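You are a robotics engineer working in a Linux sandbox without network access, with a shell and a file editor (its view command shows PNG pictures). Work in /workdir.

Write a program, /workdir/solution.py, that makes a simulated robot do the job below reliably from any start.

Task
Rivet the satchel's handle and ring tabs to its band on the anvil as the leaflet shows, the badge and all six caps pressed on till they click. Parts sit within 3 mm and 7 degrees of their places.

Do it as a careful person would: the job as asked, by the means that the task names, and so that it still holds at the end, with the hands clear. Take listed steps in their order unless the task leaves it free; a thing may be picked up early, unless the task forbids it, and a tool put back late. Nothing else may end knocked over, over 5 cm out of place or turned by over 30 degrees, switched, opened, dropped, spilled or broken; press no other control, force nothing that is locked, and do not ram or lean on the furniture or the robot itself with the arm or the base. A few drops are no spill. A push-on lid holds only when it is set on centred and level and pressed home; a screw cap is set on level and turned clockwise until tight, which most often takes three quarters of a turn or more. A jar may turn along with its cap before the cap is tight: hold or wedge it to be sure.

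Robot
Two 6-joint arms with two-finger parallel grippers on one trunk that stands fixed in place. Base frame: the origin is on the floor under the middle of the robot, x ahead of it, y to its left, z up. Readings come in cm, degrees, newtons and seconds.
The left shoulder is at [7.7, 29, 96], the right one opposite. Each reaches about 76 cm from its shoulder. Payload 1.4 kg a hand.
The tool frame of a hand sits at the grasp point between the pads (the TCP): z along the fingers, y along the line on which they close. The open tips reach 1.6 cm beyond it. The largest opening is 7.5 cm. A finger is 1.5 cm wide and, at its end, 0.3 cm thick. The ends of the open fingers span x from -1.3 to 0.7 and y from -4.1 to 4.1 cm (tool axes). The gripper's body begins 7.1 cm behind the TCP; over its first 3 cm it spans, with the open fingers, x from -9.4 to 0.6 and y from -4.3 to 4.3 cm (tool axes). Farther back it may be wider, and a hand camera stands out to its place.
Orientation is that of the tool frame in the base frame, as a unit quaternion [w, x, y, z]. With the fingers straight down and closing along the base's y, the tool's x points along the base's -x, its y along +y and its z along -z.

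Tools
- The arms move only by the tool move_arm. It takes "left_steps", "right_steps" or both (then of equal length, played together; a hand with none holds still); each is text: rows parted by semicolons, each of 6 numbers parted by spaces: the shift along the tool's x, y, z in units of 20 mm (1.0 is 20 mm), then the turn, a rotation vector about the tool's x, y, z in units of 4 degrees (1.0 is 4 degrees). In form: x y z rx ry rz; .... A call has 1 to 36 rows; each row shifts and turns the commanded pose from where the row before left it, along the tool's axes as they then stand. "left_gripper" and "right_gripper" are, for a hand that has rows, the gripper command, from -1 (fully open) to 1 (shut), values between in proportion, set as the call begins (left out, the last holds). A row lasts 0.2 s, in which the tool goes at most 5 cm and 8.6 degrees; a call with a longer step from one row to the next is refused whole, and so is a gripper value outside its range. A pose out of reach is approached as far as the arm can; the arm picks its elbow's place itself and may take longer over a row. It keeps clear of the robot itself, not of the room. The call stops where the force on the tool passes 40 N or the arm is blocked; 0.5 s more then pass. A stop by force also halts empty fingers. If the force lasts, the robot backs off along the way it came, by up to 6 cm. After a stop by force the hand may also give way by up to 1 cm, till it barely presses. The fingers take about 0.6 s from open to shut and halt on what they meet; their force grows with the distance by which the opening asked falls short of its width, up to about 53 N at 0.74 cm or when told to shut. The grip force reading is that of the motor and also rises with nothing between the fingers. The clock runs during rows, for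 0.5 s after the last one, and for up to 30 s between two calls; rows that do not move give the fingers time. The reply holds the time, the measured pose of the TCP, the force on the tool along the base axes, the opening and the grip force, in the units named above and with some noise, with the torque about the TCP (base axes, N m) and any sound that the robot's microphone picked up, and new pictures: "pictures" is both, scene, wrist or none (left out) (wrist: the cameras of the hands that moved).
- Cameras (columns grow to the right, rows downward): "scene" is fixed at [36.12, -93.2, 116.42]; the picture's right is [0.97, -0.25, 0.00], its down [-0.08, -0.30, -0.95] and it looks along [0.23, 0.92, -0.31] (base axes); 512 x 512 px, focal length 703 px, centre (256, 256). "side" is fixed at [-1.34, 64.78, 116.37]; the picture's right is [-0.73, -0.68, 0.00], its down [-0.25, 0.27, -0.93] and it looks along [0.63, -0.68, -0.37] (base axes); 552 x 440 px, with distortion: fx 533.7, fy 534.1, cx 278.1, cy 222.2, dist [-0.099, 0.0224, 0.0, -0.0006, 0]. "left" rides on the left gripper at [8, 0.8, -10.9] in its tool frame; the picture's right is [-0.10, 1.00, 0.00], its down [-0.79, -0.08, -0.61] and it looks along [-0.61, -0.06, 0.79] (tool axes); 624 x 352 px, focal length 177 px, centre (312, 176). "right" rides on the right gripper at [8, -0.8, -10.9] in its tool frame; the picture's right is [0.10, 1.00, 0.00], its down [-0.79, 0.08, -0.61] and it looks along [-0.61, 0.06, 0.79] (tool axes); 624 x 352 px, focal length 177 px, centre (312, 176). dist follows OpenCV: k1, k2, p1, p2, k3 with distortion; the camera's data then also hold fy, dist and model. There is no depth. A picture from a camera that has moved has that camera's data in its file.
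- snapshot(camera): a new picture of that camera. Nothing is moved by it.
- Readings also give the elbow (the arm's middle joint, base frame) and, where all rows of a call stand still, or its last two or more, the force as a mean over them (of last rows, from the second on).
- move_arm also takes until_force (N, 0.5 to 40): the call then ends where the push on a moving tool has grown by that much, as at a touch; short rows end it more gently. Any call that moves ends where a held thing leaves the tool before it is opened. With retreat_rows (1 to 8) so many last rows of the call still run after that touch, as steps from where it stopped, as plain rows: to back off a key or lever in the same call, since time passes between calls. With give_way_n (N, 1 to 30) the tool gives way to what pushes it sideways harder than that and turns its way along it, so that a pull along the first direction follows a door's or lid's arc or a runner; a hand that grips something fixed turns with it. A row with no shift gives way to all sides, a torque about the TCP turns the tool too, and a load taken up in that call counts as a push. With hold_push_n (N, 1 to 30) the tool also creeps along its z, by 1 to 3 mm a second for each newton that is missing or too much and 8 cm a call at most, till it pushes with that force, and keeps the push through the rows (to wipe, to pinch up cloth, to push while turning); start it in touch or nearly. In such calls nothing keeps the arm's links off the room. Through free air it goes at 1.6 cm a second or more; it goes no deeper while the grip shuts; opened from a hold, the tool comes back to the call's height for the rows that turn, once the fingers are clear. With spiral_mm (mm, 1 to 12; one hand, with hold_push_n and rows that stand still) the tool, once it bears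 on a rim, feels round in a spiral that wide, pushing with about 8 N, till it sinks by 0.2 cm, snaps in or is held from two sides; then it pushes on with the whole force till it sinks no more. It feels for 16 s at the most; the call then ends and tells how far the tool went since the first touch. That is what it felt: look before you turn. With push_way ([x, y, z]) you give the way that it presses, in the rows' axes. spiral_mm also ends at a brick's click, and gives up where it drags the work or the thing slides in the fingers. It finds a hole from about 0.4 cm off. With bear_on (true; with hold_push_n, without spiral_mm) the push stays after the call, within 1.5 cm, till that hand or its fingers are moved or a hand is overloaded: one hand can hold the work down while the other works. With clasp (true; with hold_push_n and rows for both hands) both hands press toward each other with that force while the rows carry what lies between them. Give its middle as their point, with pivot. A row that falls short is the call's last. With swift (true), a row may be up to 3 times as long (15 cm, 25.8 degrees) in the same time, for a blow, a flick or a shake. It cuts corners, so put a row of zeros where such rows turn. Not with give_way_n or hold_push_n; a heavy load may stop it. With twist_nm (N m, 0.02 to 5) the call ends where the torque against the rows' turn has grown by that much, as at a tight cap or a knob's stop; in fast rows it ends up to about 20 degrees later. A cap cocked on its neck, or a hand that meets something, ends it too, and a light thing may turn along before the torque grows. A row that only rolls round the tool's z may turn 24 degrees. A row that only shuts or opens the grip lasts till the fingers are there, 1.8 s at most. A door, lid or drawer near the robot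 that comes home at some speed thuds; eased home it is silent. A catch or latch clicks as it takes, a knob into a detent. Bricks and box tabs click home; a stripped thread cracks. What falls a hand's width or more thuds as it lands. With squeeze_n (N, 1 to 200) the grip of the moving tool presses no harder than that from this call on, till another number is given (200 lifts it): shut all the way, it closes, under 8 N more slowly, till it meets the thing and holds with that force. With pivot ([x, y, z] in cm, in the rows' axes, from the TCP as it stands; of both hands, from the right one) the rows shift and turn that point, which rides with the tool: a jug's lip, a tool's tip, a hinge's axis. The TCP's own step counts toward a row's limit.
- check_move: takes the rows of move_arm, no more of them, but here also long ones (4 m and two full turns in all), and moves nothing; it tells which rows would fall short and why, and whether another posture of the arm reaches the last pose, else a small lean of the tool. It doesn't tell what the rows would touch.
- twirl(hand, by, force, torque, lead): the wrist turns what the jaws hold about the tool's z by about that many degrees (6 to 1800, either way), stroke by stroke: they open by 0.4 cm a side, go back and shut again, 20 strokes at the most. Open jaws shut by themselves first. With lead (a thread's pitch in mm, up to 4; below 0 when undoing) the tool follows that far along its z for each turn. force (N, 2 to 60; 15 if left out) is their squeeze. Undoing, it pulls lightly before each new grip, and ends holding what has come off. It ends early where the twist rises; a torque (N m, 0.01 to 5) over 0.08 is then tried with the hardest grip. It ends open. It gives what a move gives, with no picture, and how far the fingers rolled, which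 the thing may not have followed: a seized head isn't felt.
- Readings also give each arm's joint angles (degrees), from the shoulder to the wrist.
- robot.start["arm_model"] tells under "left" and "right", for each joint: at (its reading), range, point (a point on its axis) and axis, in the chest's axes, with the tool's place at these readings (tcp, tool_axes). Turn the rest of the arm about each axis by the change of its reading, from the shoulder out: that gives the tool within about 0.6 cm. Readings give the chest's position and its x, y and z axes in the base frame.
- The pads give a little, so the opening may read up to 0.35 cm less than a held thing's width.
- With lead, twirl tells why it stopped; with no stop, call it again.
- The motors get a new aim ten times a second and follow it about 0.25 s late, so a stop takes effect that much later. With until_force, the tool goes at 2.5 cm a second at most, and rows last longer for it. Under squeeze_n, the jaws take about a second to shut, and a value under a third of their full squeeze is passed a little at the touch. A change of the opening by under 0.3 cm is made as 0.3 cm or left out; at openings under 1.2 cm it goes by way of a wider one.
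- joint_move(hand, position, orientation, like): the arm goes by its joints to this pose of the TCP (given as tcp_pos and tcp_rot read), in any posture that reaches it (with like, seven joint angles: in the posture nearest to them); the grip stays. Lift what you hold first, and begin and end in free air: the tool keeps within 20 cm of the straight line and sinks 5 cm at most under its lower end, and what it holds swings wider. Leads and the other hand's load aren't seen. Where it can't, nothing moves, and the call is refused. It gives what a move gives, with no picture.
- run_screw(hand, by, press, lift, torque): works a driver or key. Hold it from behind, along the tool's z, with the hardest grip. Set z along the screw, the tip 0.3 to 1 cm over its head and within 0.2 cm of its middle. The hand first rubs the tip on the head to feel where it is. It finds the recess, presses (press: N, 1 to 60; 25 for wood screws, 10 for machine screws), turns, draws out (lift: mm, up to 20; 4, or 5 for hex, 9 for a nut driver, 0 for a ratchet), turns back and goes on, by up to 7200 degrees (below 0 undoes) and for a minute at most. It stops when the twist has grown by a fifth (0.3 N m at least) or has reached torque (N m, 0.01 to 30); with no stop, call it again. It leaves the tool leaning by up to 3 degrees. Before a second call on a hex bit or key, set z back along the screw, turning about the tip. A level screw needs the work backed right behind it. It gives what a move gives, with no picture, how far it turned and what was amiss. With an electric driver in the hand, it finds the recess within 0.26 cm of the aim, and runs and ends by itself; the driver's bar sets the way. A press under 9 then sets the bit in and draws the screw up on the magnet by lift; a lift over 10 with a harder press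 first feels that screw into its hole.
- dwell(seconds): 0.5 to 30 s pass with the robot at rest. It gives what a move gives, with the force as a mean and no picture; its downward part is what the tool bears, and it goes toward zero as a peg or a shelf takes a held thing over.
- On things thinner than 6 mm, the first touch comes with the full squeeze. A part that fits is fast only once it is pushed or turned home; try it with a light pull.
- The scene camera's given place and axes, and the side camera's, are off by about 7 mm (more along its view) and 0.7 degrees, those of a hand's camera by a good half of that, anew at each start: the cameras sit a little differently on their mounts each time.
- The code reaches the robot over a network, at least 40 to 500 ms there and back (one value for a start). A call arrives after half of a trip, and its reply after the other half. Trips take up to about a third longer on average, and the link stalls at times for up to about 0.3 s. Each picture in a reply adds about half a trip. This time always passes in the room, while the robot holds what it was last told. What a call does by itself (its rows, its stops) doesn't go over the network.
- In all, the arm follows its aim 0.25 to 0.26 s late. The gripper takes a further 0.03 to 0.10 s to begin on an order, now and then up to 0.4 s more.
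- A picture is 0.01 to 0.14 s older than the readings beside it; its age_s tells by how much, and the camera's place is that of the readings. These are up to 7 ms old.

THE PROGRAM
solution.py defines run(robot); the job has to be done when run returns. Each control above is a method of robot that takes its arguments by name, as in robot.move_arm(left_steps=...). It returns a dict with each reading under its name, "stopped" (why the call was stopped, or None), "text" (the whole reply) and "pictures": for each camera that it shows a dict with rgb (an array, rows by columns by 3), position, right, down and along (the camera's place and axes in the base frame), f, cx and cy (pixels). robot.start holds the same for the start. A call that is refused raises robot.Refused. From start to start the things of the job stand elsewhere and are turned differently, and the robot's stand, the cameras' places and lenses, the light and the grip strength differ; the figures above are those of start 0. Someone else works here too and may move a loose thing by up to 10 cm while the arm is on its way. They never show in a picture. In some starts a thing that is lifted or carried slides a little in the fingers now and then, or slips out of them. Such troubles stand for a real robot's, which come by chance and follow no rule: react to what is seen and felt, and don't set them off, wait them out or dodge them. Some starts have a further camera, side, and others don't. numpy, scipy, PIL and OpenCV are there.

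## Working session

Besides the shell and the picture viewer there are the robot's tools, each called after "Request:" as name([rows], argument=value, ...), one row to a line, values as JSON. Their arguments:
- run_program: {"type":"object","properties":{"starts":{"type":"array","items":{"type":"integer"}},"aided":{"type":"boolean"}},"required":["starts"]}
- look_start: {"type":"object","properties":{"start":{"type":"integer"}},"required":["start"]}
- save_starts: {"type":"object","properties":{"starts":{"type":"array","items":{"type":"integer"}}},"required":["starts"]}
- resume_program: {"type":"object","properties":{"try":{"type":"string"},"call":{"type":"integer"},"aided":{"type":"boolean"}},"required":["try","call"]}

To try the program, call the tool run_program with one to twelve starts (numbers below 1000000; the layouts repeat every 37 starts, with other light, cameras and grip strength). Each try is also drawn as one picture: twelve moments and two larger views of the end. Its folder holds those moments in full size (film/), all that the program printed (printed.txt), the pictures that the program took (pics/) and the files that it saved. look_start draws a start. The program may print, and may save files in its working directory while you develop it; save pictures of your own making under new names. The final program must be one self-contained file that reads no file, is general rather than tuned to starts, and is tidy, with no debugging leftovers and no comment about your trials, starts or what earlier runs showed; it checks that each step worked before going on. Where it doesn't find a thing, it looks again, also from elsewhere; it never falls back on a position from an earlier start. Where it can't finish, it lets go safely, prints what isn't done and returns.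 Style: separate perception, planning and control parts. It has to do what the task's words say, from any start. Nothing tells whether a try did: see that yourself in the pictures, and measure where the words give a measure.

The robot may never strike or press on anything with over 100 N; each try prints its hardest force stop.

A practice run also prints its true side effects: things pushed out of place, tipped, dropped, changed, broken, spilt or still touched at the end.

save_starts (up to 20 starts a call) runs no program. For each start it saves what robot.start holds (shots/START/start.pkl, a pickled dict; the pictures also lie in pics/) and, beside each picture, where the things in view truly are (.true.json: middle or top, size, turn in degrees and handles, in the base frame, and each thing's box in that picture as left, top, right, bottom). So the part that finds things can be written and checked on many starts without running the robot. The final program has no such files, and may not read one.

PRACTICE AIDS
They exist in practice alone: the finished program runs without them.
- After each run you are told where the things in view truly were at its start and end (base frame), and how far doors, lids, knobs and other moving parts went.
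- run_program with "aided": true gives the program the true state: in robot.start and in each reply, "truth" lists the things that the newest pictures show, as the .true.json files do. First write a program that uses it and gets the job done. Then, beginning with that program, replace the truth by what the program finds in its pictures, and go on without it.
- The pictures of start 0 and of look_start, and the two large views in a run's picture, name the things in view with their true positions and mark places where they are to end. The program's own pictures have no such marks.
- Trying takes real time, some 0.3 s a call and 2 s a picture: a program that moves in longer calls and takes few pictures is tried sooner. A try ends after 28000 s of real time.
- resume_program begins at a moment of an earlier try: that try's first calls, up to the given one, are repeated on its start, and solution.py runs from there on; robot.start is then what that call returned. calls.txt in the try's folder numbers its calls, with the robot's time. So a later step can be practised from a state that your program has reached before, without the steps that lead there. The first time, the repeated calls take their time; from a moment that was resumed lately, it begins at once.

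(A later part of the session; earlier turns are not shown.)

```bash
cd /workdir && wc -l src/*.py && cat src/30_plan.py
```

```text
   176 src/10_geometry.py
   334 src/20_camera.py
   186 src/21_shapes.py
    63 src/22_parts.py
   308 src/23_find.py
    18 src/24_scene.py
    66 src/25_scene.py
   146 src/26_survey.py
   315 src/30_plan.py
   181 src/40_arm.py
   304 src/50_hands.py
   293 src/60_job.py
  2390 total


# =============================================================================================
# Planning
# =============================================================================================

TIP_CORNERS = np.array([-0.52, 0.7])  # the x of the two corners of a finger's tip
LOOKING = 5.0  # the opening of a hand that only looks
ALL_ROUND = range(0, 360, 15)

# The places from which the right hand surveys the table, each with its yaw, tilt and lean; the
# left hand takes their mirror images.
TOUR = [((30, -20, 96), 20, 0, 0), ((40, -10, 92), 10, 0, 0), ((48, -13, 89), 20, 14, 0), ((42, -10, 87), 70, 5, 0),
        ((43, -28, 88), 75, 5, 0), ((36, -18, 90), 30, 0, 24), ((36, -16, 89), 20, 0, -24), ((38, -17, 88), -45, 0, 0),
        ((26, -12, 88), 0, -8, 0), ((28, -30, 88), -10, 0, 0)]
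PARKED = ((24, -42, 98), -20, 0, 0)


def station(eye, place, yaw, tilt, lean):
    """A pose that is given for the right hand, for this eye's hand."""
    side = eye.kinematics.sign
    return pointing(np.multiply(place, (1, side, 1)), yaw * side, tilt, lean * side)


class Slot:
    """The place of one part: along the anvil, above its top, and the slots on whose parts it is
    centred. The badge and the caps stand proud of their places until they are pressed."""

    def __init__(self, shape, along, height, yaws, anchors=()):
        self.shape, self.along, self.yaws, self.anchors = shape, along, yaws, anchors
        self.proud = {BADGE: 0.14, CAP: 0.15}.get(shape, 0)
        self.height = height + self.proud
        self.ends = np.outer((-1, 1), X) * {STRIP: 12.1, BAND: 12.1, HANDLE: 9.6, BADGE: 1.1}.get(shape, 0)
        self.part, self.done = None, False

    def __str__(self):
        return "the %s at %.1f cm from the anvil's middle" % (self.shape.name, self.along)

    def goals(self, scene):
        return [scene.on_anvil(self.along, self.height, yaw) for yaw in self.yaws]

    def home(self, scene, near):
        """The goal that is turned most like a given pose, centred on the anchors as they stand."""
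        goal = max(self.goals(scene), key=lambda goal: goal[:3, 0] @ near[:3, 0])
        if not self.anchors:
            return goal
        offsets = np.array([slot.part.place - scene.on_anvil(slot.along)[:3, 3] for slot in self.anchors])
        levers = np.array([slot.along - self.along for slot in self.anchors])
        turn = np.degrees(levers @ offsets @ scene.anvil.pose[:3, 1] / max(levers @ levers, 1))
        return nudged(goal, np.r_[offsets.mean(0)[:2], 0, 0, 0, turn])


def leaflet_steps():
    """The slots in the order of the leaflet; those of one list are checked together."""
    posts = [Slot(POST, along, -DIMPLE_DEPTH, ALL_ROUND) for along in POST_PLACES]
    on_band = STRIP_THICKNESS + BAND_THICKNESS
    band = Slot(BAND, 0, STRIP_THICKNESS, (0, 180), posts)
    singles = [Slot(STRIP, 0, 0, (0, 180), posts), band, Slot(BADGE, 0, on_band, (0, 180), [band]),
               Slot(TAB, POST_PLACES[5], on_band, [0], posts[5:]), Slot(TAB, POST_PLACES[0], on_band, [180], posts[:1]),
               Slot(HANDLE, 0, on_band, (0, 180), posts[1:5]),
               *(Slot(CAP, post.along, on_band + FOOT_THICKNESS, ALL_ROUND, [post]) for post in posts[::-1])]
    return [posts[:2:-1], posts[:3], *([slot] for slot in singles)]


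class Grasp:
    """A pose of the fingers on a part, the width that they hold, and how far they open for it."""

    def __init__(self, fingers, width, opening, cost=0.0):
        self.fingers, self.width, self.opening, self.cost = fingers, width, opening, cost
        self.point_in_part = apply(fingers, FINGER_END * Z)


def pinch(point, yaw, tilt, pad_x, pad_height=0.0, lean=0.0):
    """The pose of fingers that have this point of their pads at the given point."""
    return pointing(point, yaw, tilt, lean) @ pose((-pad_x, 0, pad_height - FINGER_END))


def corner_drop(pad_x, tilt):
    """How far the lowest corner of tilted fingertips is below this point of their ends."""
    return np.max((TIP_CORNERS - pad_x) * np.sin(np.radians(tilt)))


def pinch_down_to(level, along, yaw, tilt, lean=0.0, pad_x=None):
    """The pose of fingers whose lowest corner is on this level, beside the given x."""
    pad_x = np.interp(tilt, (-15, 5), (0.0, 0.35)) if pad_x is None else pad_x
    return pinch((along, 0, level + corner_drop(pad_x, tilt)), yaw, tilt, pad_x, 0, lean)


def tilt_cost(tilt):
    return ((tilt - 5) / 30) ** 2 + max(tilt - 45, -20 - tilt, 0) / 3


@functools.cache
def grasps_of(shape):
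    """The ways to hold a part for putting it in its place."""
    tilts = np.r_[-34, -30:51:5, 53]
    if shape is POST:
        return [Grasp(pinch_down_to(level, 0, yaw, tilt), 0.36, 1.8, cost + tilt_cost(tilt))
                for yaw in ALL_ROUND for tilt in tilts for level, cost in ((0.62, 0), (1.0, 5))]
    if shape is CAP:
        return ([Grasp(pinch_down_to(0.14, 0, yaw, tilt), 1.14, 2.3, tilt_cost(tilt))
                 for yaw in ALL_ROUND for tilt in tilts]
                + [Grasp(pinch_down_to(0.1, 0, yaw, tilt, 0, pad_x), 1.14, 1.9, 3 + tilt_cost(tilt))
                   for yaw in ALL_ROUND for tilt, pad_x in ((20, -0.4), (30, -0.15), (40, 0.05))])
    if shape in (STRIP, BAND):
        width = np.ptp(shape.corners[:, 1])
        return [Grasp(pinch_down_to(-0.45 - 0.03 * abs(lean), along, yaw, tilt, lean), width, width + 1.4,
                      tilt_cost(tilt) + (along / 5) ** 2 + abs(lean) / 2)
                for yaw in (0, 180) for tilt in tilts[4:-1] for along in np.arange(-11, 11.1) for lean in (0, -7, 7, -14, 14)]
    if shape is HANDLE:
        return [Grasp(pinch((0, 0, 4.46), yaw, tilt, 0, 0.9, lean), 1.72, 3.6, tilt_cost(tilt) + (lean / 20) ** 2)
                for yaw in (0, 180) for tilt in tilts for lean in np.arange(-60, 61, 7.5)]
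    if shape is TAB:
        return ([Grasp(pinch((RING, 0, 1.7), yaw, tilt, 0.1), 0.34, 1.8, tilt_cost(tilt))
                 for yaw in (-90, 90) for tilt in tilts]
                + [Grasp(pinch_down_to(0.45, RING, yaw, tilt), 3.0, 4.4, 1 + tilt_cost(tilt))
                   for yaw in (0, 180) for tilt in tilts])
    return [Grasp(pinch_down_to(0.08, 0, yaw, tilt), width, width + 1.4, cost + tilt_cost(tilt))
            for yaws, width, cost in (((0, 180), 1.76, 0), ((-90, 90), 3.92, 3)) for yaw in yaws for tilt in tilts]


def rolling_grasps(body):
    """The ways to hold a fallen post or cap across its round head, for turning it about its y axis."""
    middle = apply(body.pose, (0, 0, POST_HEAD / 2 if body.shape is POST else 0.42))
    rise = middle[2] - apply(body.pose, body.shape.corners)[:, 2].min() - 0.12
    grasps = []
    for yaw, tilt in itertools.product(heading(body.pose[:3, 1]) + np.array([-90, 90]), range(-27, 46, 6)):
        pad_x = np.interp(tilt, (-27, 45), (0.05, 0.3))
        pad_height = (rise - corner_drop(pad_x, tilt)) / np.cos(np.radians(tilt))
        grasps.append(Grasp(inverse(body.pose) @ pinch(middle, yaw, tilt, pad_x, pad_height), 1.12, 2.4))
    return grasps


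@functools.cache
def pushes_on(shape):
    """The ways to set the fingertips on the top of a part."""
    top = shape.corners[:, 2].max() * Z
    return [Grasp(pinch(top, yaw, tilt, np.interp(tilt, (4, 16), (0.1, 0.6))), 0.3, 0.3, (tilt / 10) ** 2)
            for yaw in ALL_ROUND for tilt in range(0, 49, 4)]


def clearance(shape, placed, obstacles):
    """The least gap between a shape at a pose and the obstacles, up to 1.5 cm."""
    edges = apply(placed, shape.edges)
    gap = 1.5
    for body in obstacles:
        near = edges[norm(edges - apply(body.pose, body.shape.middle)) < body.shape.radius + 1.5]
        if len(near):
            gap = min(gap, body.shape.distance(apply(inverse(body.pose), near)),
                      shape.distance(apply(inverse(placed) @ body.pose, body.shape.edges)))
    return gap


class Transfer:
    """One carry of a part: the hand, its grasp, and the poses at which it takes and leaves the part."""

    def __init__(self, eye, grasp, start, goal, cost):
        self.eye, self.grasp, self.start, self.goal, self.cost = eye, grasp, start, goal, cost


class Planner:
    """Chooses hands, grasps, stopovers and viewpoints that suit the arms and keep clear of things."""

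    FRONT, BACK, LEFT = -20, 19, 34  # how far the table is free, in the frame of the bench

    def __init__(self, scene, eyes):
        self.scene, self.eyes = scene, eyes

    def strain(self, eye, fingers):
        """How awkward each of these poses is for the arm; infinite where it is out of reach."""
        if fingers.ndim > 3:
            return np.array([self.strain(eye, poses) for poses in fingers])
        kinematics = eye.kinematics
        cost = 0
        for rise in (0, 2.5):
            joints = kinematics.joints(shifted(fingers, rise * Z - eye.errors[16:])) - eye.errors[:6]
            room = kinematics.margins(joints) - [5, 5, 7, 4, 4, 4]
            tight = np.maximum(1 - room / [15, 15, 49, 15, 15, 15], 0) ** 2 @ [1, 1, 3.8, 1, 1, 1]
            folded = np.sum(np.maximum((joints[..., [0, 2]] - [60, 135]) / 12, 0) ** 2, -1)
            gap = kinematics.trunk_gap(shifted(fingers, rise * Z))
            near_trunk = 4 * np.maximum(1 - gap / 4, 0) ** 2
            cost = cost + np.where((room.min(-1) > 0) & (gap > 0.5), tight + folded + near_trunk, np.inf)
        corners = gripper(2.0).outermost
        fingers = inverse(self.scene.bench) @ fingers
        x, y, z = np.moveaxis(fingers[..., :3, :3] @ corners.T + fingers[..., :3, 3:], -2, 0)
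        cost += 2 * np.maximum(x - self.BACK - 0.3 * z, 0).max(-1) + 0.2 * np.maximum(y - self.LEFT - z, 0).max(-1)
        return np.where(np.all(z > np.interp(FINGER_END - corners[:, 2], (0, 6), (0.06, 0.45)), -1), cost, np.inf)

    def transfers(self, start, goals, grasps, obstacles, goal_costs=0):
        """Yields the ways to carry a part from start to one of the goals, about the best first."""
        crowdings = {}

        def crowding(fingers, opening):
            key = opening, fingers.round(2).tobytes()
            if key not in crowdings:
                gap = min(clearance(gripper(round(opening, 1)), shifted(fingers, rise * Z), obstacles) for rise in (0, 1.2))
                crowdings[key] = 6 * max(1 - gap / 0.6, 0) ** 2 + 20 * (gap < 0.02) if gap > -0.15 else np.inf
            return crowdings[key]

        @functools.cache
        def blindness(eye, grasp):
            cameras = [shifted(start @ grasp.fingers @ inverse(eye.grip), rise * Z)[:3, 3] for rise in (1.2, 3)]
            spot = apply(start, [grasp.point_in_part])
            return sum(3 * any(body.shape.hides(body.pose, camera, spot, 0.3)[0] for body in obstacles
                               if body.shape in (HANDLE, TAB, ANVIL, BADGE, BAND, STRIP)) for camera in cameras)

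        options = []
        holds = np.array([grasp.fingers for grasp in grasps])
        for eye in self.eyes:
            costs = self.strain(eye, start @ holds) + [grasp.cost for grasp in grasps]
            usable = np.flatnonzero(np.isfinite(costs))
            costs = costs[usable] + self.strain(eye, np.array(goals)[:, None] @ holds[usable]) + np.reshape(goal_costs, (-1, 1))
            options += [(costs[k, j], eye, grasps[usable[j]], goals[k]) for k, j in np.argwhere(np.isfinite(costs))]
        options.sort(key=lambda option: option[0])
        waiting = []
        for cost, eye, grasp, goal in options:
            while waiting and waiting[-1].cost <= cost:
                yield waiting.pop()
            cost += crowding(start @ grasp.fingers, grasp.opening)
            if np.isfinite(cost):
                cost += crowding(goal @ grasp.fingers, grasp.width + 0.3) + blindness(eye, grasp)
            if np.isfinite(cost):
                waiting = sorted([*waiting, Transfer(eye, grasp, start, goal, cost)], key=lambda transfer: -transfer.cost)
        yield from reversed(waiting)

    def prospects(self, starts, goals, grasps, goal_costs=0):
        """The cost of the best transfer from each of the starts, leaving obstacles aside."""
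        holds = np.array([grasp.fingers for grasp in grasps])
        return np.min([(self.strain(eye, np.array(starts)[:, None] @ holds) + [grasp.cost for grasp in grasps]
                        + (self.strain(eye, np.array(goals)[:, None] @ holds) + np.reshape(goal_costs, (-1, 1))).min(0)).min(1)
                       for eye in self.eyes], 0)

    def free_spots(self, body, count=6):
        """Places on the bare table in front of the anvil, apart from each other, with the most room round them."""
        spots = apply(self.scene.bench, [(-x, y, 0) for x in range(6, 17, 2) for y in range(-18, 19, 2)])
        others = np.vstack([apply(other.pose, other.shape.edges) for other in self.scene.standing(body)])
        room = np.array([min(norm((others - spot)[:, :2]).min(), 6) for spot in spots]) - 0.01 * norm(spots - body.place)
        chosen = []
        for _ in range(count):
            chosen.append(spots[room.argmax()])
            room[norm(spots - chosen[-1]) < 7] = -np.inf
        return chosen

    def rests(self, body, tilts=(0,), drops=(0,)):
        """Poses in which a part can be let go on the bare table, and their costs."""
        poses, costs = [], []
        others = self.scene.standing(body)
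        for spot, yaw in itertools.product(self.free_spots(body), ALL_ROUND):
            flat = pose(spot, yaw * Z)
            corners = apply(inverse(self.scene.bench) @ flat, body.shape.corners)
            if corners[:, 0].min() > self.FRONT and clearance(body.shape, flat, others) > 1.0:
                for tilt, drop in itertools.product(tilts, drops):
                    turn = pose(turn=tilt * Y)
                    poses.append(flat @ shifted(turn, (drop - apply(turn, body.shape.corners)[:, 2].min()) * Z))
                    costs.append(((tilt - min(tilts)) / 18) ** 2 + 3 * drop)
        return poses, costs

    def deliveries(self, body, goals):
        """Yields the ways to carry an upright part straight to one of the goals."""
        return self.transfers(body.pose, goals, grasps_of(body.shape), self.scene.standing(body))

    def stopovers(self, body, goals):
        """Yields the ways to carry a part to a place from which it gets to one of the goals more easily."""
        rests, _ = self.rests(body)
        grasps = grasps_of(body.shape)
        return self.transfers(body.pose, rests, grasps, self.scene.standing(body), self.prospects(rests, goals, grasps))

    def returns(self, body, start, grasps):
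        """Yields the ways to put a part back where it came from, or else on the bare table."""
        rests, costs = self.rests(body)
        return self.transfers(start, [body.berth, *rests], grasps, self.scene.standing(body), [-3, *costs])

    def rightings(self, body):
        """Yields the ways to turn a fallen post or cap onto its base or, if it stands on its top,
        onto its side; after them the ways to lay it where that can be done."""
        tilt, obstacles = tilt_of(body.pose), self.scene.standing(body)
        rests, costs = self.rests(body, (96, 102, 108, 114) if tilt > 140 else (0, 12, 24, 34), (0.05, 0.2, 0.35))
        spins = [Body(body.shape, body.pose @ pose(turn=spin * Z)) for spin in (range(0, 360, 30) if tilt > 170 else [0])]
        yield from heapq.merge(*(self.transfers(spun.pose, rests, rolling_grasps(spun), obstacles, costs) for spun in spins),
                               key=lambda transfer: transfer.cost)
        layings, _ = self.rests(body, [tilt], [0.05])
        grasps = rolling_grasps(body)
        yield from self.transfers(body.pose, layings, grasps, obstacles, self.prospects(layings, rests, grasps, costs))

    def in_the_way(self):
        """The loose parts that the band would cover or touch on the anvil."""
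        inward = inverse(self.scene.anvil.pose)
        return [body for body in self.scene.loose if body.shape in (CAP, TAB)
                and np.all(abs(apply(inward @ body.pose, body.shape.edges))[:, :2] < (15.5, 3.0), 1).any()]

    def sweep_places(self):
        """Places from whose near views the whole table round the anvil is seen."""
        return [apply(self.scene.bench, (x, y, 0)) for x, y in (
            (-12, 22), (10, 22), (10, 8), (-12, 8), (-12, -8), (10, -8), (10, -24), (-12, -24))]

    def lookout(self, place):
        """The point over a place at which to look so that the hand keeps above whatever may be there."""
        height = 1.5 if self.scene.count(HANDLE) else 5.5
        return np.r_[place[:2], max(TABLE + height, level_at(place, self.scene.supports()) + 0.5)]

    def view_poses(self, eye, place, apart_from, extra_cost):
        """Yields poses from which a camera sees a place closely, and from other sides than the given views."""
        poses = np.array([pointing(place + (4.6 - 0.02 * tilt + rise) * Z, yaw, tilt) @ pose(-beyond * np.array(
            [np.cos(np.radians(tilt)), 0, -np.sin(np.radians(tilt))]))
            for yaw in ALL_ROUND for tilt in range(-20, 61, 10) for beyond in (1.5, 3.5, 6) for rise in (0, 4)])
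        cameras = poses @ inverse(eye.grip)
        sights = place - cameras[:, :3, 3]
        costs = extra_cost + self.strain(eye, poses) + (norm(sights) / 9) ** 2 + 4 * unit(sights)[:, 2] ** 2
        costs[dot(unit(sights), cameras[:, :3, 2]) < 0.82] = np.inf
        for view in apart_from:
            costs += 8 * np.maximum(unit(sights * [1, 1, 0]) @ unit((place - view.camera[:3, 3]) * [1, 1, 0]), 0) ** 2
        obstacles = self.scene.standing()
        for k in np.argsort(costs):
            if np.isfinite(costs[k]) and clearance(gripper(LOOKING), poses[k], obstacles) > 1.2:
                yield costs[k], eye, poses[k]
```

```bash
cd /workdir && cat src/40_arm.py src/50_hands.py
```

```text
# =============================================================================================
# Control
# =============================================================================================


class Arm:
    """Moves one arm. Targets are true poses of the fingers; the aim is what the motors are told."""

    COMPLIANCE = np.array([0.65, 0.65, 0.67, 4.9, 4.7, 4.7])  # degrees per N m
    BACKLASH = np.array([0.11, 0, 0, 0, 0, 0])  # of the joints that no weight holds to one side

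    def __init__(self, robot, hand):
        self.robot, self.hand = robot, hand
        self.eye = Eye(hand, robot.start)
        self.kinematics = self.eye.kinematics
        self.drift = np.zeros(6)  # the slack of the joints in the latest picture
        self.joints = self.kinematics.joints(read_tool(robot.start, hand))
        self.snaps = 0
        self.note(robot.start)
        self.aim = self.kinematics.tool(self.joints)

    def note(self, reply):
        self.reply = reply
        motors = self.kinematics.joints(read_tool(reply, self.hand))
        self.eye.lash = np.clip(self.joints - motors, -self.BACKLASH, self.BACKLASH)
        self.joints = motors + self.eye.lash
        self.opening = reply[self.hand + "_grip_width"]
        self.force = np.array(reply.get(self.hand + "_mean force", reply[self.hand + "_ft_force"]))
        self.snaps += any(line.startswith("heard") and ("snap" in line or "click" in line)
                          for line in reply.get("text", "").splitlines())

    @property
    def fingers(self):
        return self.eye.fingers(self.joints + self.drift)

    def command(self, target):
        """The aim at which an arm without friction would have its fingers at the target."""
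        return self.kinematics.tool(self.eye.joints_for(target) - self.drift)

    def row(self, aim):
        """The row that takes the aim there, rounded as the robot rounds it."""
        step = inverse(self.aim) @ aim
        shift, turn = step[:3, 3].round(2), turn_of(step).round(2)
        if max(norm(shift), norm(turn)) < 0.025:
            return "0 0 0 0 0 0"
        self.aim = self.aim @ pose(shift, turn)
        return " ".join("%g" % value for value in np.r_[shift / 2, turn / 4])

    def play(self, aims, rest=2, opening=None, look=False, **options):
        """Plays the aims, one a row, and rests for some rows; tells whether all were played."""
        aims = [*aims, *[aims[-1] if aims else self.aim] * rest]
        if opening is not None:
            options[self.hand + "_gripper"] = float(np.clip(1 - opening / 3.75, -1, 1))
        for first in range(0, len(aims), 36):
            if look and first + 36 >= len(aims):
                options["pictures"] = "wrist"
            start = self.aim
            options[self.hand + "_steps"] = ";".join(self.row(aim) for aim in aims[first:first + 36])
            try:
                self.note(self.robot.move_arm(**options))
            except self.robot.Refused as refusal:
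                self.aim = start
                raise Trouble("a move was refused: %s" % refusal)
            if self.reply["stopped"] or "out of reach" in self.reply["text"]:
                self.follow()
                return False
        return True

    def follow(self, gain=1.0):
        """Counts the aim as being where the arm is, so that later moves make up for its lag."""
        self.aim = nudged(self.aim, gain * twist_between(self.aim, self.kinematics.tool(self.joints)))

    def line(self, start, end, pace=1.0):
        """Aims that lead from start to end in a straight line; pace is in cm a row."""
        twist = twist_between(start, end)
        count = int(max(norm(twist[:3]) / pace, norm(twist[3:]) / 7.5)) + 1
        return [nudged(start, twist * (k + 1) / count) for k in range(count)]

    def raised(self, aim, floor, corners):
        """The aim lifted until these corners of the tool frame are above the floor, drawn in if
        that is out of reach, and kept off the trunk."""
        lowest = apply(self.eye.fingers(self.kinematics.joints(aim)), corners)[:, 2].min()
        aim = shifted(aim, max(floor - lowest, 0) * Z)
        inward = unit((self.kinematics.base - aim[:3, 3]) * [1, 1, 0])
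        for _ in range(40):
            if self.kinematics.joints(aim)[2] < 30:
                aim = shifted(aim, 0.25 * inward)
            elif self.kinematics.trunk_gap(aim) < 2:
                aim = shifted(aim, (0.25, 0, 0.15))
            else:
                break
        return aim

    def route(self, start, end, floor, corners):
        """Aims that lead up, across with all joints turning evenly, and down."""
        twist = twist_between(start, end)
        if norm(twist[:2]) < 1.5 and norm(twist[3:]) < 8:
            return self.line(start, end)
        first, last = self.kinematics.joints(start), self.kinematics.joints(end)
        count = int(max(norm(twist[:3]) / 3, norm(twist[3:]) / 6, abs(last - first).max() / 6)) + 2
        across = [self.raised(self.kinematics.tool(joints), floor, corners) for joints in np.linspace(first, last, count)]
        aims = self.line(start, across[0], 2.0) + across[:1]
        for aim in across[1:] + across[-1:]:
            aims += self.line(aims[-1], aim, 4.5)
        return aims + self.line(aims[-1], end, 1.5)

    def travel(self, target, floor, corners, **options):
        if not self.play(self.route(self.aim, self.command(target), floor, corners), **options):
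            print('TRAVEL', said(self))  #D
            raise Trouble("the %s arm was stopped on its way" % self.hand)

    def can_travel(self, targets, floor, corners):
        """Whether the robot would let the arm travel to these targets, one after the other."""
        start, rows = self.aim, []
        for target in targets:
            aims = self.route(self.aim, self.command(target), floor, corners)
            rows += [self.row(aims[k]) for k in np.unique(np.linspace(0, len(aims) - 1, 14).round().astype(int))]
        self.aim = start
        text = self.robot.check_move(**{self.hand + "_steps": ";".join(rows)})["text"]
        if "short" in text: print('  refused', self.hand, text[:150])  #D
        return "short" not in text

    def reach(self, target, gain=0.0, pace=0.5, **options):
        """Goes straight to the target, making up for this share of the present lag."""
        self.follow(gain)
        return self.play(self.line(self.aim, self.command(target), pace), **options)

    def settle(self, target, across, height=0.08, tries=8):
        """Shifts about until the fingertips are near their place at the target, or meet something;
        returns how far they are from there."""
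        for attempt in range(tries + 1):
            error = apply(self.fingers, FINGER_END * Z) - apply(target, FINGER_END * Z)
            slack = 1 + 0.1 * attempt
            near = norm(error[:2]) < across * slack and abs(error[2]) < height * slack
            if near or attempt == tries or norm(self.force) > 7:
                return norm(error)
            self.reach(target, 0.5)

    def lift(self, height, **options):
        return self.play(self.line(self.aim, shifted(self.aim, height * Z), 0.5), **options)

    def grip(self, opening, squeeze=200, **options):
        """Shuts or opens the fingers and gives them time."""
        self.play([], rest=8 if opening == 0 else 4, opening=opening, squeeze_n=squeeze, **options)

    def pushing(self, target, point, force):
        """The aim at which the fingers stay at the target while they push down on a point."""
        joints = self.eye.joints_for(target) - self.drift
        _, axes, pivots = self.kinematics.chain(joints)
        torques = np.cross(axes, point - self.eye.errors[16:] - pivots) @ (-0.01 * force * Z)
        return self.kinematics.tool(joints + self.COMPLIANCE * torques)

    def touch(self, target, point, force, clear=0.3, **options):
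        """Hops onto the target and leans lightly on a point there. The aim hops much higher than
        the fingers do, as friction holds them back both ways. Tells whether that went smoothly."""
        top, above, down = (self.command(shifted(target, height * Z)) for height in (clear + 1.1, clear, 0))
        rise = shifted(self.aim, max(top[2, 3] - self.aim[2, 3], 0) * Z)
        return self.play([*self.line(self.aim, rise, 0.8), *self.line(rise, top, 0.5), *self.line(top, above, 0.6),
                          *self.line(above, down, 0.2), *self.line(down, self.pushing(target, point, force), 0.3)],
                         **options)

    def press(self, target, point, force):
        """Leans on a point, pushes briefly with this force and eases off; tells whether it snapped."""
        snaps, aims = self.snaps, [self.aim]
        for each in (*np.arange(3, min(force, 20), 3), force, force, force / 2, force / 4, 2):
            aims += self.line(aims[-1], self.pushing(target, point, each), 3.5)
        self.play(aims[1:], squeeze_n=200)
        print('   press', force, self.fingers[:3, 3] - target[:3, 3], self.force, said(self))  #D
        return self.snaps > snaps

    def allow_for(self, error):
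        """Makes later moves end less far by this twist, as far as it is level and small."""
        limits = np.array([0.2, 0.2, 0, 0, 0, 0.6])
        self.aim = nudged(self.aim, np.clip(error, -limits, limits))

    def view(self):
        if self.hand not in self.reply["pictures"]:
            self.play([], rest=1, look=True)
        return View(self.eye, self.reply)


class Astray(Trouble):
    """Parts are not where, or not what, they were thought to be."""

    def __init__(self, bodies, place):
        super().__init__("a %s is not where it should be" % bodies[0].shape.name)
        self.bodies, self.place = bodies, place


class Hands:
    """Takes parts up and sets them down, with the pictures guiding the arms."""

    SQUEEZE, TOUCH = 30, 3.6  # the forces of a grip and of a dab, in N

    def __init__(self, robot):
        self.arms = {hand: Arm(robot, hand) for hand in ("right", "left")}
        self.arm = self.arms["left"]
        self.scene = self.planner = self.watch = None
        self.held = self.transfer = self.width = None
        self.hold = None  # the pose of the held part in the tool frame since it last slid

    @property
    def snaps(self):
        return sum(arm.snaps for arm in self.arms.values())

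    def headroom(self):
        """The height above which the way is free, and the corners of the hand and its load."""
        floor = TABLE + 10 if self.scene is None else max(self.scene.top(), TABLE + 4) + 2
        load = [apply(self.held.pose, self.held.shape.corners)] if self.held else []
        return floor, np.vstack([gripper(LOOKING).corners, *load])

    def go(self, target, **options):
        self.arm.travel(target, *self.headroom(), **options)

    def park(self):
        self.go(station(self.arm.eye, *PARKED))

    def use(self, eye):
        """Makes this eye's arm the working one, and takes the other out of its way."""
        if self.arm.eye is not eye:
            self.park()
        self.arm = self.arms[eye.hand]
        return self.arm

    def can_go(self, eye, *targets):
        return self.use(eye).can_travel(targets, *self.headroom())

    def first_possible(self, transfers):
        """The first of the transfers that the robot would let its arm make, or None."""
        refused = []
        for transfer in itertools.takewhile(lambda _: len(refused) < 40, itertools.islice(transfers, 400)):
            targets = np.array([transfer.start, transfer.goal]) @ transfer.grasp.fingers
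            if all(eye is not transfer.eye or abs(targets - other)[:, :3, :3].max() > 0.2
                   or abs(targets - other).max() > 3 for eye, other in refused):
                if self.can_go(transfer.eye, *targets):
                    return transfer
                refused.append((transfer.eye, targets))
        return None

    def tour(self):
        """Views of the whole table from well above it."""
        views = []
        for arm in self.arms.values():
            self.use(arm.eye)
            for stop in TOUR:
                self.go(station(arm.eye, *stop), rest=4, opening=7.5, look=True)
                views.append(arm.view())
        return views

    def see(self, trust=1.0):
        view = self.watch.add(self.arm.view())
        self.arm.drift = self.arm.drift + trust * (view.slack - self.arm.drift)
        keep(view, self)  #D
        return view

    def visit(self, target, unsure=(), **options):
        """Goes to the target and has a first look from there."""
        self.go(target, look=True, **options)
        self.watch = Watch(self.scene, unsure)
        return self.see()

    def look_round(self, place, count, unsure=()):
        """Up to so many near views of a place, from different sides."""
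        views, self.watch = [], Watch(self.scene, unsure)
        for _ in range(count):
            options = heapq.merge(*(self.planner.view_poses(arm.eye, place, views, 3 * (arm is not self.arm))
                                    for arm in self.arms.values()), key=lambda option: option[0])
            for _, eye, target in itertools.islice(options, 30):
                if self.can_go(eye, target):
                    self.go(target, opening=LOOKING, look=True)
                    views.append(self.see())
                    break
        return views

    def pick(self, body, transfer):
        arm, grasp = self.use(transfer.eye), transfer.grasp
        body.pose = transfer.start

        def above(height):
            return shifted(body.pose @ grasp.fingers, height * Z)

        def gap():
            return clearance(gripper(round(grasp.opening, 1)), above(0), self.scene.standing(body))

        planned_gap = gap()
        views = [self.visit(above(3), [body], opening=grasp.opening)]
        match = refind(body, views, self.scene.bodies())
        if body.shape in ROUND: print('  gold %.2f' % gold_match(body, views), describe(reidentify(body, views, self.scene.standing(body))))  #D
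        print(' seen q %.2f' % match, twist_between(transfer.start, body.pose), body.fits, TR(arm, body))  #D
        if match < 0.4 and len(trace(views[0], body, 1, self.scene.bodies()).points) > 7:
            raise Astray([body], transfer.start[:3, 3])
        arm.reach(above(2), 1)
        arm.reach(above(1.2), 0.6, look=True)
        views.append(self.see())
        match = refine(body, views, self.scene.bodies(), (2, 1.5))
        if gap() < min(0.05, planned_gap - 0.08):
            raise Trouble("there is no room for the fingers at the %s" % body.shape.name)
        arm.reach(above(0.5), 0.5)
        arm.reach(above(0), 0.4)
        miss = arm.settle(above(0), 0.12)
        print(' at grasp q %.2f' % match, 'err', twist_between(above(0), arm.fingers), arm.force)  #D
        if miss > 0.5:
            raise Trouble("the fingers do not get down to the %s" % body.shape.name)
        arm.grip(0, self.SQUEEZE, look=True)
        print(' shut w %.2f of %.2f' % (arm.opening, grasp.width), said(arm))  #D
        if not 0.75 * grasp.width - 0.1 < arm.opening < grasp.width + 0.3:
            arm.grip(grasp.opening)
            raise Astray([body], body.place)
        view = self.see()
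        if body in self.scene.loose:
            body.berth = body.pose
        held = inverse(view.fingers) @ body.pose
        body.pose, body.holder = shifted(held, -apply(held, grasp.point_in_part)[1] * Y), arm.eye
        self.held, self.hold, self.transfer, self.width = body, body.pose, transfer, arm.opening
        self.check_hold(view)
        self.hold = body.pose
        arm.lift(2.5)
        self.check_grip()

    def check_grip(self):
        """Makes sure that the part is still between the fingers."""
        if self.arm.opening < 0.5 * self.width:
            body, self.held = self.held, None
            print('LOST', body.shape.name, self.arm.opening, self.arm.fingers[:3, 3], said(self.arm), TR(self.arm, body))  #D
            raise Astray([body], self.arm.fingers[:3, 3])

    def check_hold(self, view):
        """Finds how the part sits between the fingers; tells whether it has slid there."""
        self.check_grip()
        body = self.held
        body.pose = self.hold
        track(body, view, self.scene.bodies())
        print('  in hand', body.fits, twist_between(self.hold, body.pose), 'w', self.arm.opening, terr(self.arm, body, view))  #D
        slid = norm(apply(body.pose, body.shape.outermost) - apply(self.hold, body.shape.outermost)).max() > 0.15
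        if slid:
            self.hold = body.pose
        return slid

    def carrying(self, goal):
        """The pose of the fingers that brings the held part to the goal."""
        body, transfer = self.held, self.transfer
        fingers = goal @ inverse(body.pose)
        if body.shape in ROUND:
            spin = turn_of(transfer.goal @ transfer.grasp.fingers @ inverse(fingers)) @ goal[:3, 2]
            fingers = goal @ pose(turn=spin * Z) @ inverse(body.pose)
        return fingers

    def carry(self, aside=0 * Z):
        """Brings the held part to well above its goal."""
        self.check_hold(self.visit(self.carrying(shifted(self.transfer.goal, 3 * Z + aside))))

    def come_down(self, goal, height):
        """Brings the held part down to this height over goal() in short steps, learning the arm's lag."""
        for step, extra in enumerate((1.0, 0.6, 0.3, 0.0)):
            self.arm.reach(self.carrying(shifted(goal(), (height + extra) * Z)), max(1 / (step + 1), 0.4), look=step == 2)
            if step == 2:
                self.check_hold(self.see())

    def dab(self, goal, gain, sink=0.0):
        """Sets the held part down lightly at the goal, or as much lower as it may sink, and learns
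        this share of the miss; tells whether the part came to rest there as it is held."""
        arm, target = self.arm, self.carrying(goal)
        smooth = arm.touch(shifted(target, -sink * Z), goal[:3, 3], self.TOUCH - 4.5 * sink, 0.3 + sink, look=True)
        miss = twist_between(target, arm.fingers)
        arm.allow_for(gain * miss * smooth)
        self.watch = Watch(self.scene)
        slid = self.check_hold(self.see(0.5))
        print('   dab', miss[:3], 'seen', twist_between(goal, VV[-1].fingers @ self.held.pose), 'h %.2f' % self.height(), arm.force.round(1), *said(arm))  #D
        return smooth and norm(miss[:2]) < 0.6 and not (slid and self.held.shape.radius < 2.2)

    def height(self):
        """How high the held part is by the joints' readings alone, which tell small changes best."""
        return apply(self.arm.eye.fingers(self.arm.joints), self.hold[:3, 3])[2]

    def count_level(self, level):
        """Counts the held part as slid along the line of sight until it is at this height; a picture
        tells least how far off it is."""
        fingers, body = self.arm.fingers, self.held
        rise = level - apply(fingers, body.place)[2]
        ray = unit(apply(fingers, body.place) - (fingers @ inverse(self.arm.eye.grip))[:3, 3])
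        shift = ray * np.clip(rise, -0.6, 0.6) * ray[2] / (ray[2] ** 2 + 0.17)
        self.hold = body.pose = shifted(body.pose, (*shift[:2], rise) @ fingers[:3, :3])
        print('   levelled', shift, terr(self.arm, self.held, VV[-1]))  #D

    def feel_round(self, entry, sink, has_entered, first):
        """Dabs along a stretch of a spiral round entry(); tells whether the held part has entered."""
        for attempt in range(first, first + 8):
            offset = 0.035 * np.sqrt(attempt) * np.array([np.cos(2.4 * attempt), np.sin(2.4 * attempt), 0])
            if not self.dab(shifted(entry(), offset), max(0.25, 0.6 / (1 + 0.5 * (attempt - first))), sink):
                break
            if has_entered():
                print('  DABS', self.held.shape.name, self.arm.hand, attempt + 1)  #D
                return True
        return False

    def thread(self, entry, ends):
        """Feels for the posts' tips at entry() until these ends of the held part are well over them."""
        def has_entered():
            errors = apply(self.arm.fingers @ self.held.pose, ends) - apply(entry(), ends)
            print('    ends', errors.ravel())  #D
            return errors[:, 2].max() < -0.25

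        for first in range(0, 32, 8):
            self.come_down(entry, 0.4)
            if self.feel_round(entry, 0.45, has_entered, first):
                return
        raise Trouble("the %s does not go over its posts" % self.held.shape.name)

    def insert(self, entry, depth):
        """Feels for entry() until the held part sinks by about this depth. A dab beside the entry
        tells first how high the part stands when it has missed."""
        place = entry()[:3, 3]
        outward = unit((place - self.arm.kinematics.base) * [1, 1, 0])
        beside = 0.45 * outward * (1 if outward @ (self.scene.anvil.place - place) > 0.5 else -1)
        for first in range(0, 32, 8):
            self.come_down(lambda: shifted(entry(), beside), 0.4)
            if self.dab(shifted(entry(), beside), 0.6):
                self.count_level(place[2])
                rim = self.height()
                if first == 0 and self.held.shape is BADGE: badge_map(self, entry, rim)  #D
                if self.feel_round(entry, depth + 0.05, lambda: 0.55 < (rim - self.height()) / depth < 2, first):
                    return
        raise Trouble("the %s does not go into its place" % self.held.shape.name)

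    def press_held(self):
        """Presses the held part on where it stands, harder each time; tells whether it has snapped."""
        arm = self.arm
        target = arm.fingers
        for force in FORCES:
            snapped = arm.press(target, apply(target, self.held.place), force)
            moved = twist_between(target, arm.fingers)
            if snapped or arm.reply["stopped"] or norm(moved[:3]) > 0.5:
                break
        print('  SNAPHELD', self.held.shape.name, snapped, force, 'tilt %.0f' % angle_between(target[:3, 2], -Z), 'r %.0f' % norm((target[:3, 3] - arm.kinematics.base)[:2]), 'w', arm.opening, moved)  #D
        return snapped

    def let_go(self):
        arm, body = self.arm, self.held
        body.pose, body.holder, self.held = arm.fingers @ body.pose, None, None
        arm.reach(shifted(arm.fingers, 0.1 * Z), opening=self.width + 0.9, rest=3)
        arm.lift(3)

    def set_down(self):
        """Lets the held part go at its goal, where that needs no fitting."""
        body, goal = self.held, self.transfer.goal
        self.come_down(lambda: goal, 0.1)
        self.arm.settle(self.carrying(shifted(goal, 0.05 * Z)), 0.4, 0.06, 4)
        self.let_go()
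        body.pose = levelled(body.pose, goal)

    def press_home(self, body):
        """Presses on a part with the fingertips, harder each time; tells whether it has snapped."""
        push = self.first_possible(self.planner.transfers(body.pose, [body.pose], pushes_on(body.shape),
                                                          self.scene.standing(body)))
        if push is None:
            raise Trouble("no hand gets at the %s" % body.shape.name)
        arm = self.arm
        print('PUSH', plan_text(body, push), 'r %.0f' % norm((body.place - arm.kinematics.base)[:2]))  #D

        def above(height):
            return shifted(push.goal @ push.grasp.fingers, body.place - push.goal[:3, 3] + height * Z)

        self.visit(above(2.5), opening=0.35, squeeze_n=200)
        for step, height in enumerate((1.6, 1.1, 0.7)):
            arm.reach(above(height), 1 / (step + 1), look=step == 1)
            if step == 1:
                self.see()
        top = body.place + body.shape.corners[:, 2].max() * Z
        for _ in range(6):
            arm.touch(above(0), top, self.TOUCH)
            error = twist_between(above(0), arm.fingers)
            print('   on top', error[:3], arm.force, arm.opening)  #D
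            if norm(error[:2]) < 0.15:
                break
            arm.allow_for(0.5 * error)
        target = shifted(above(0), error[:3])
        for force in FORCES:
            snapped = arm.press(target, top, force)
            if snapped or arm.reply["stopped"] or norm(twist_between(target, arm.fingers)[:3]) > 0.35:
                break
        print('  SNAP', body.shape.name, snapped, force)  #D
        arm.lift(2.5)
        return snapped
```

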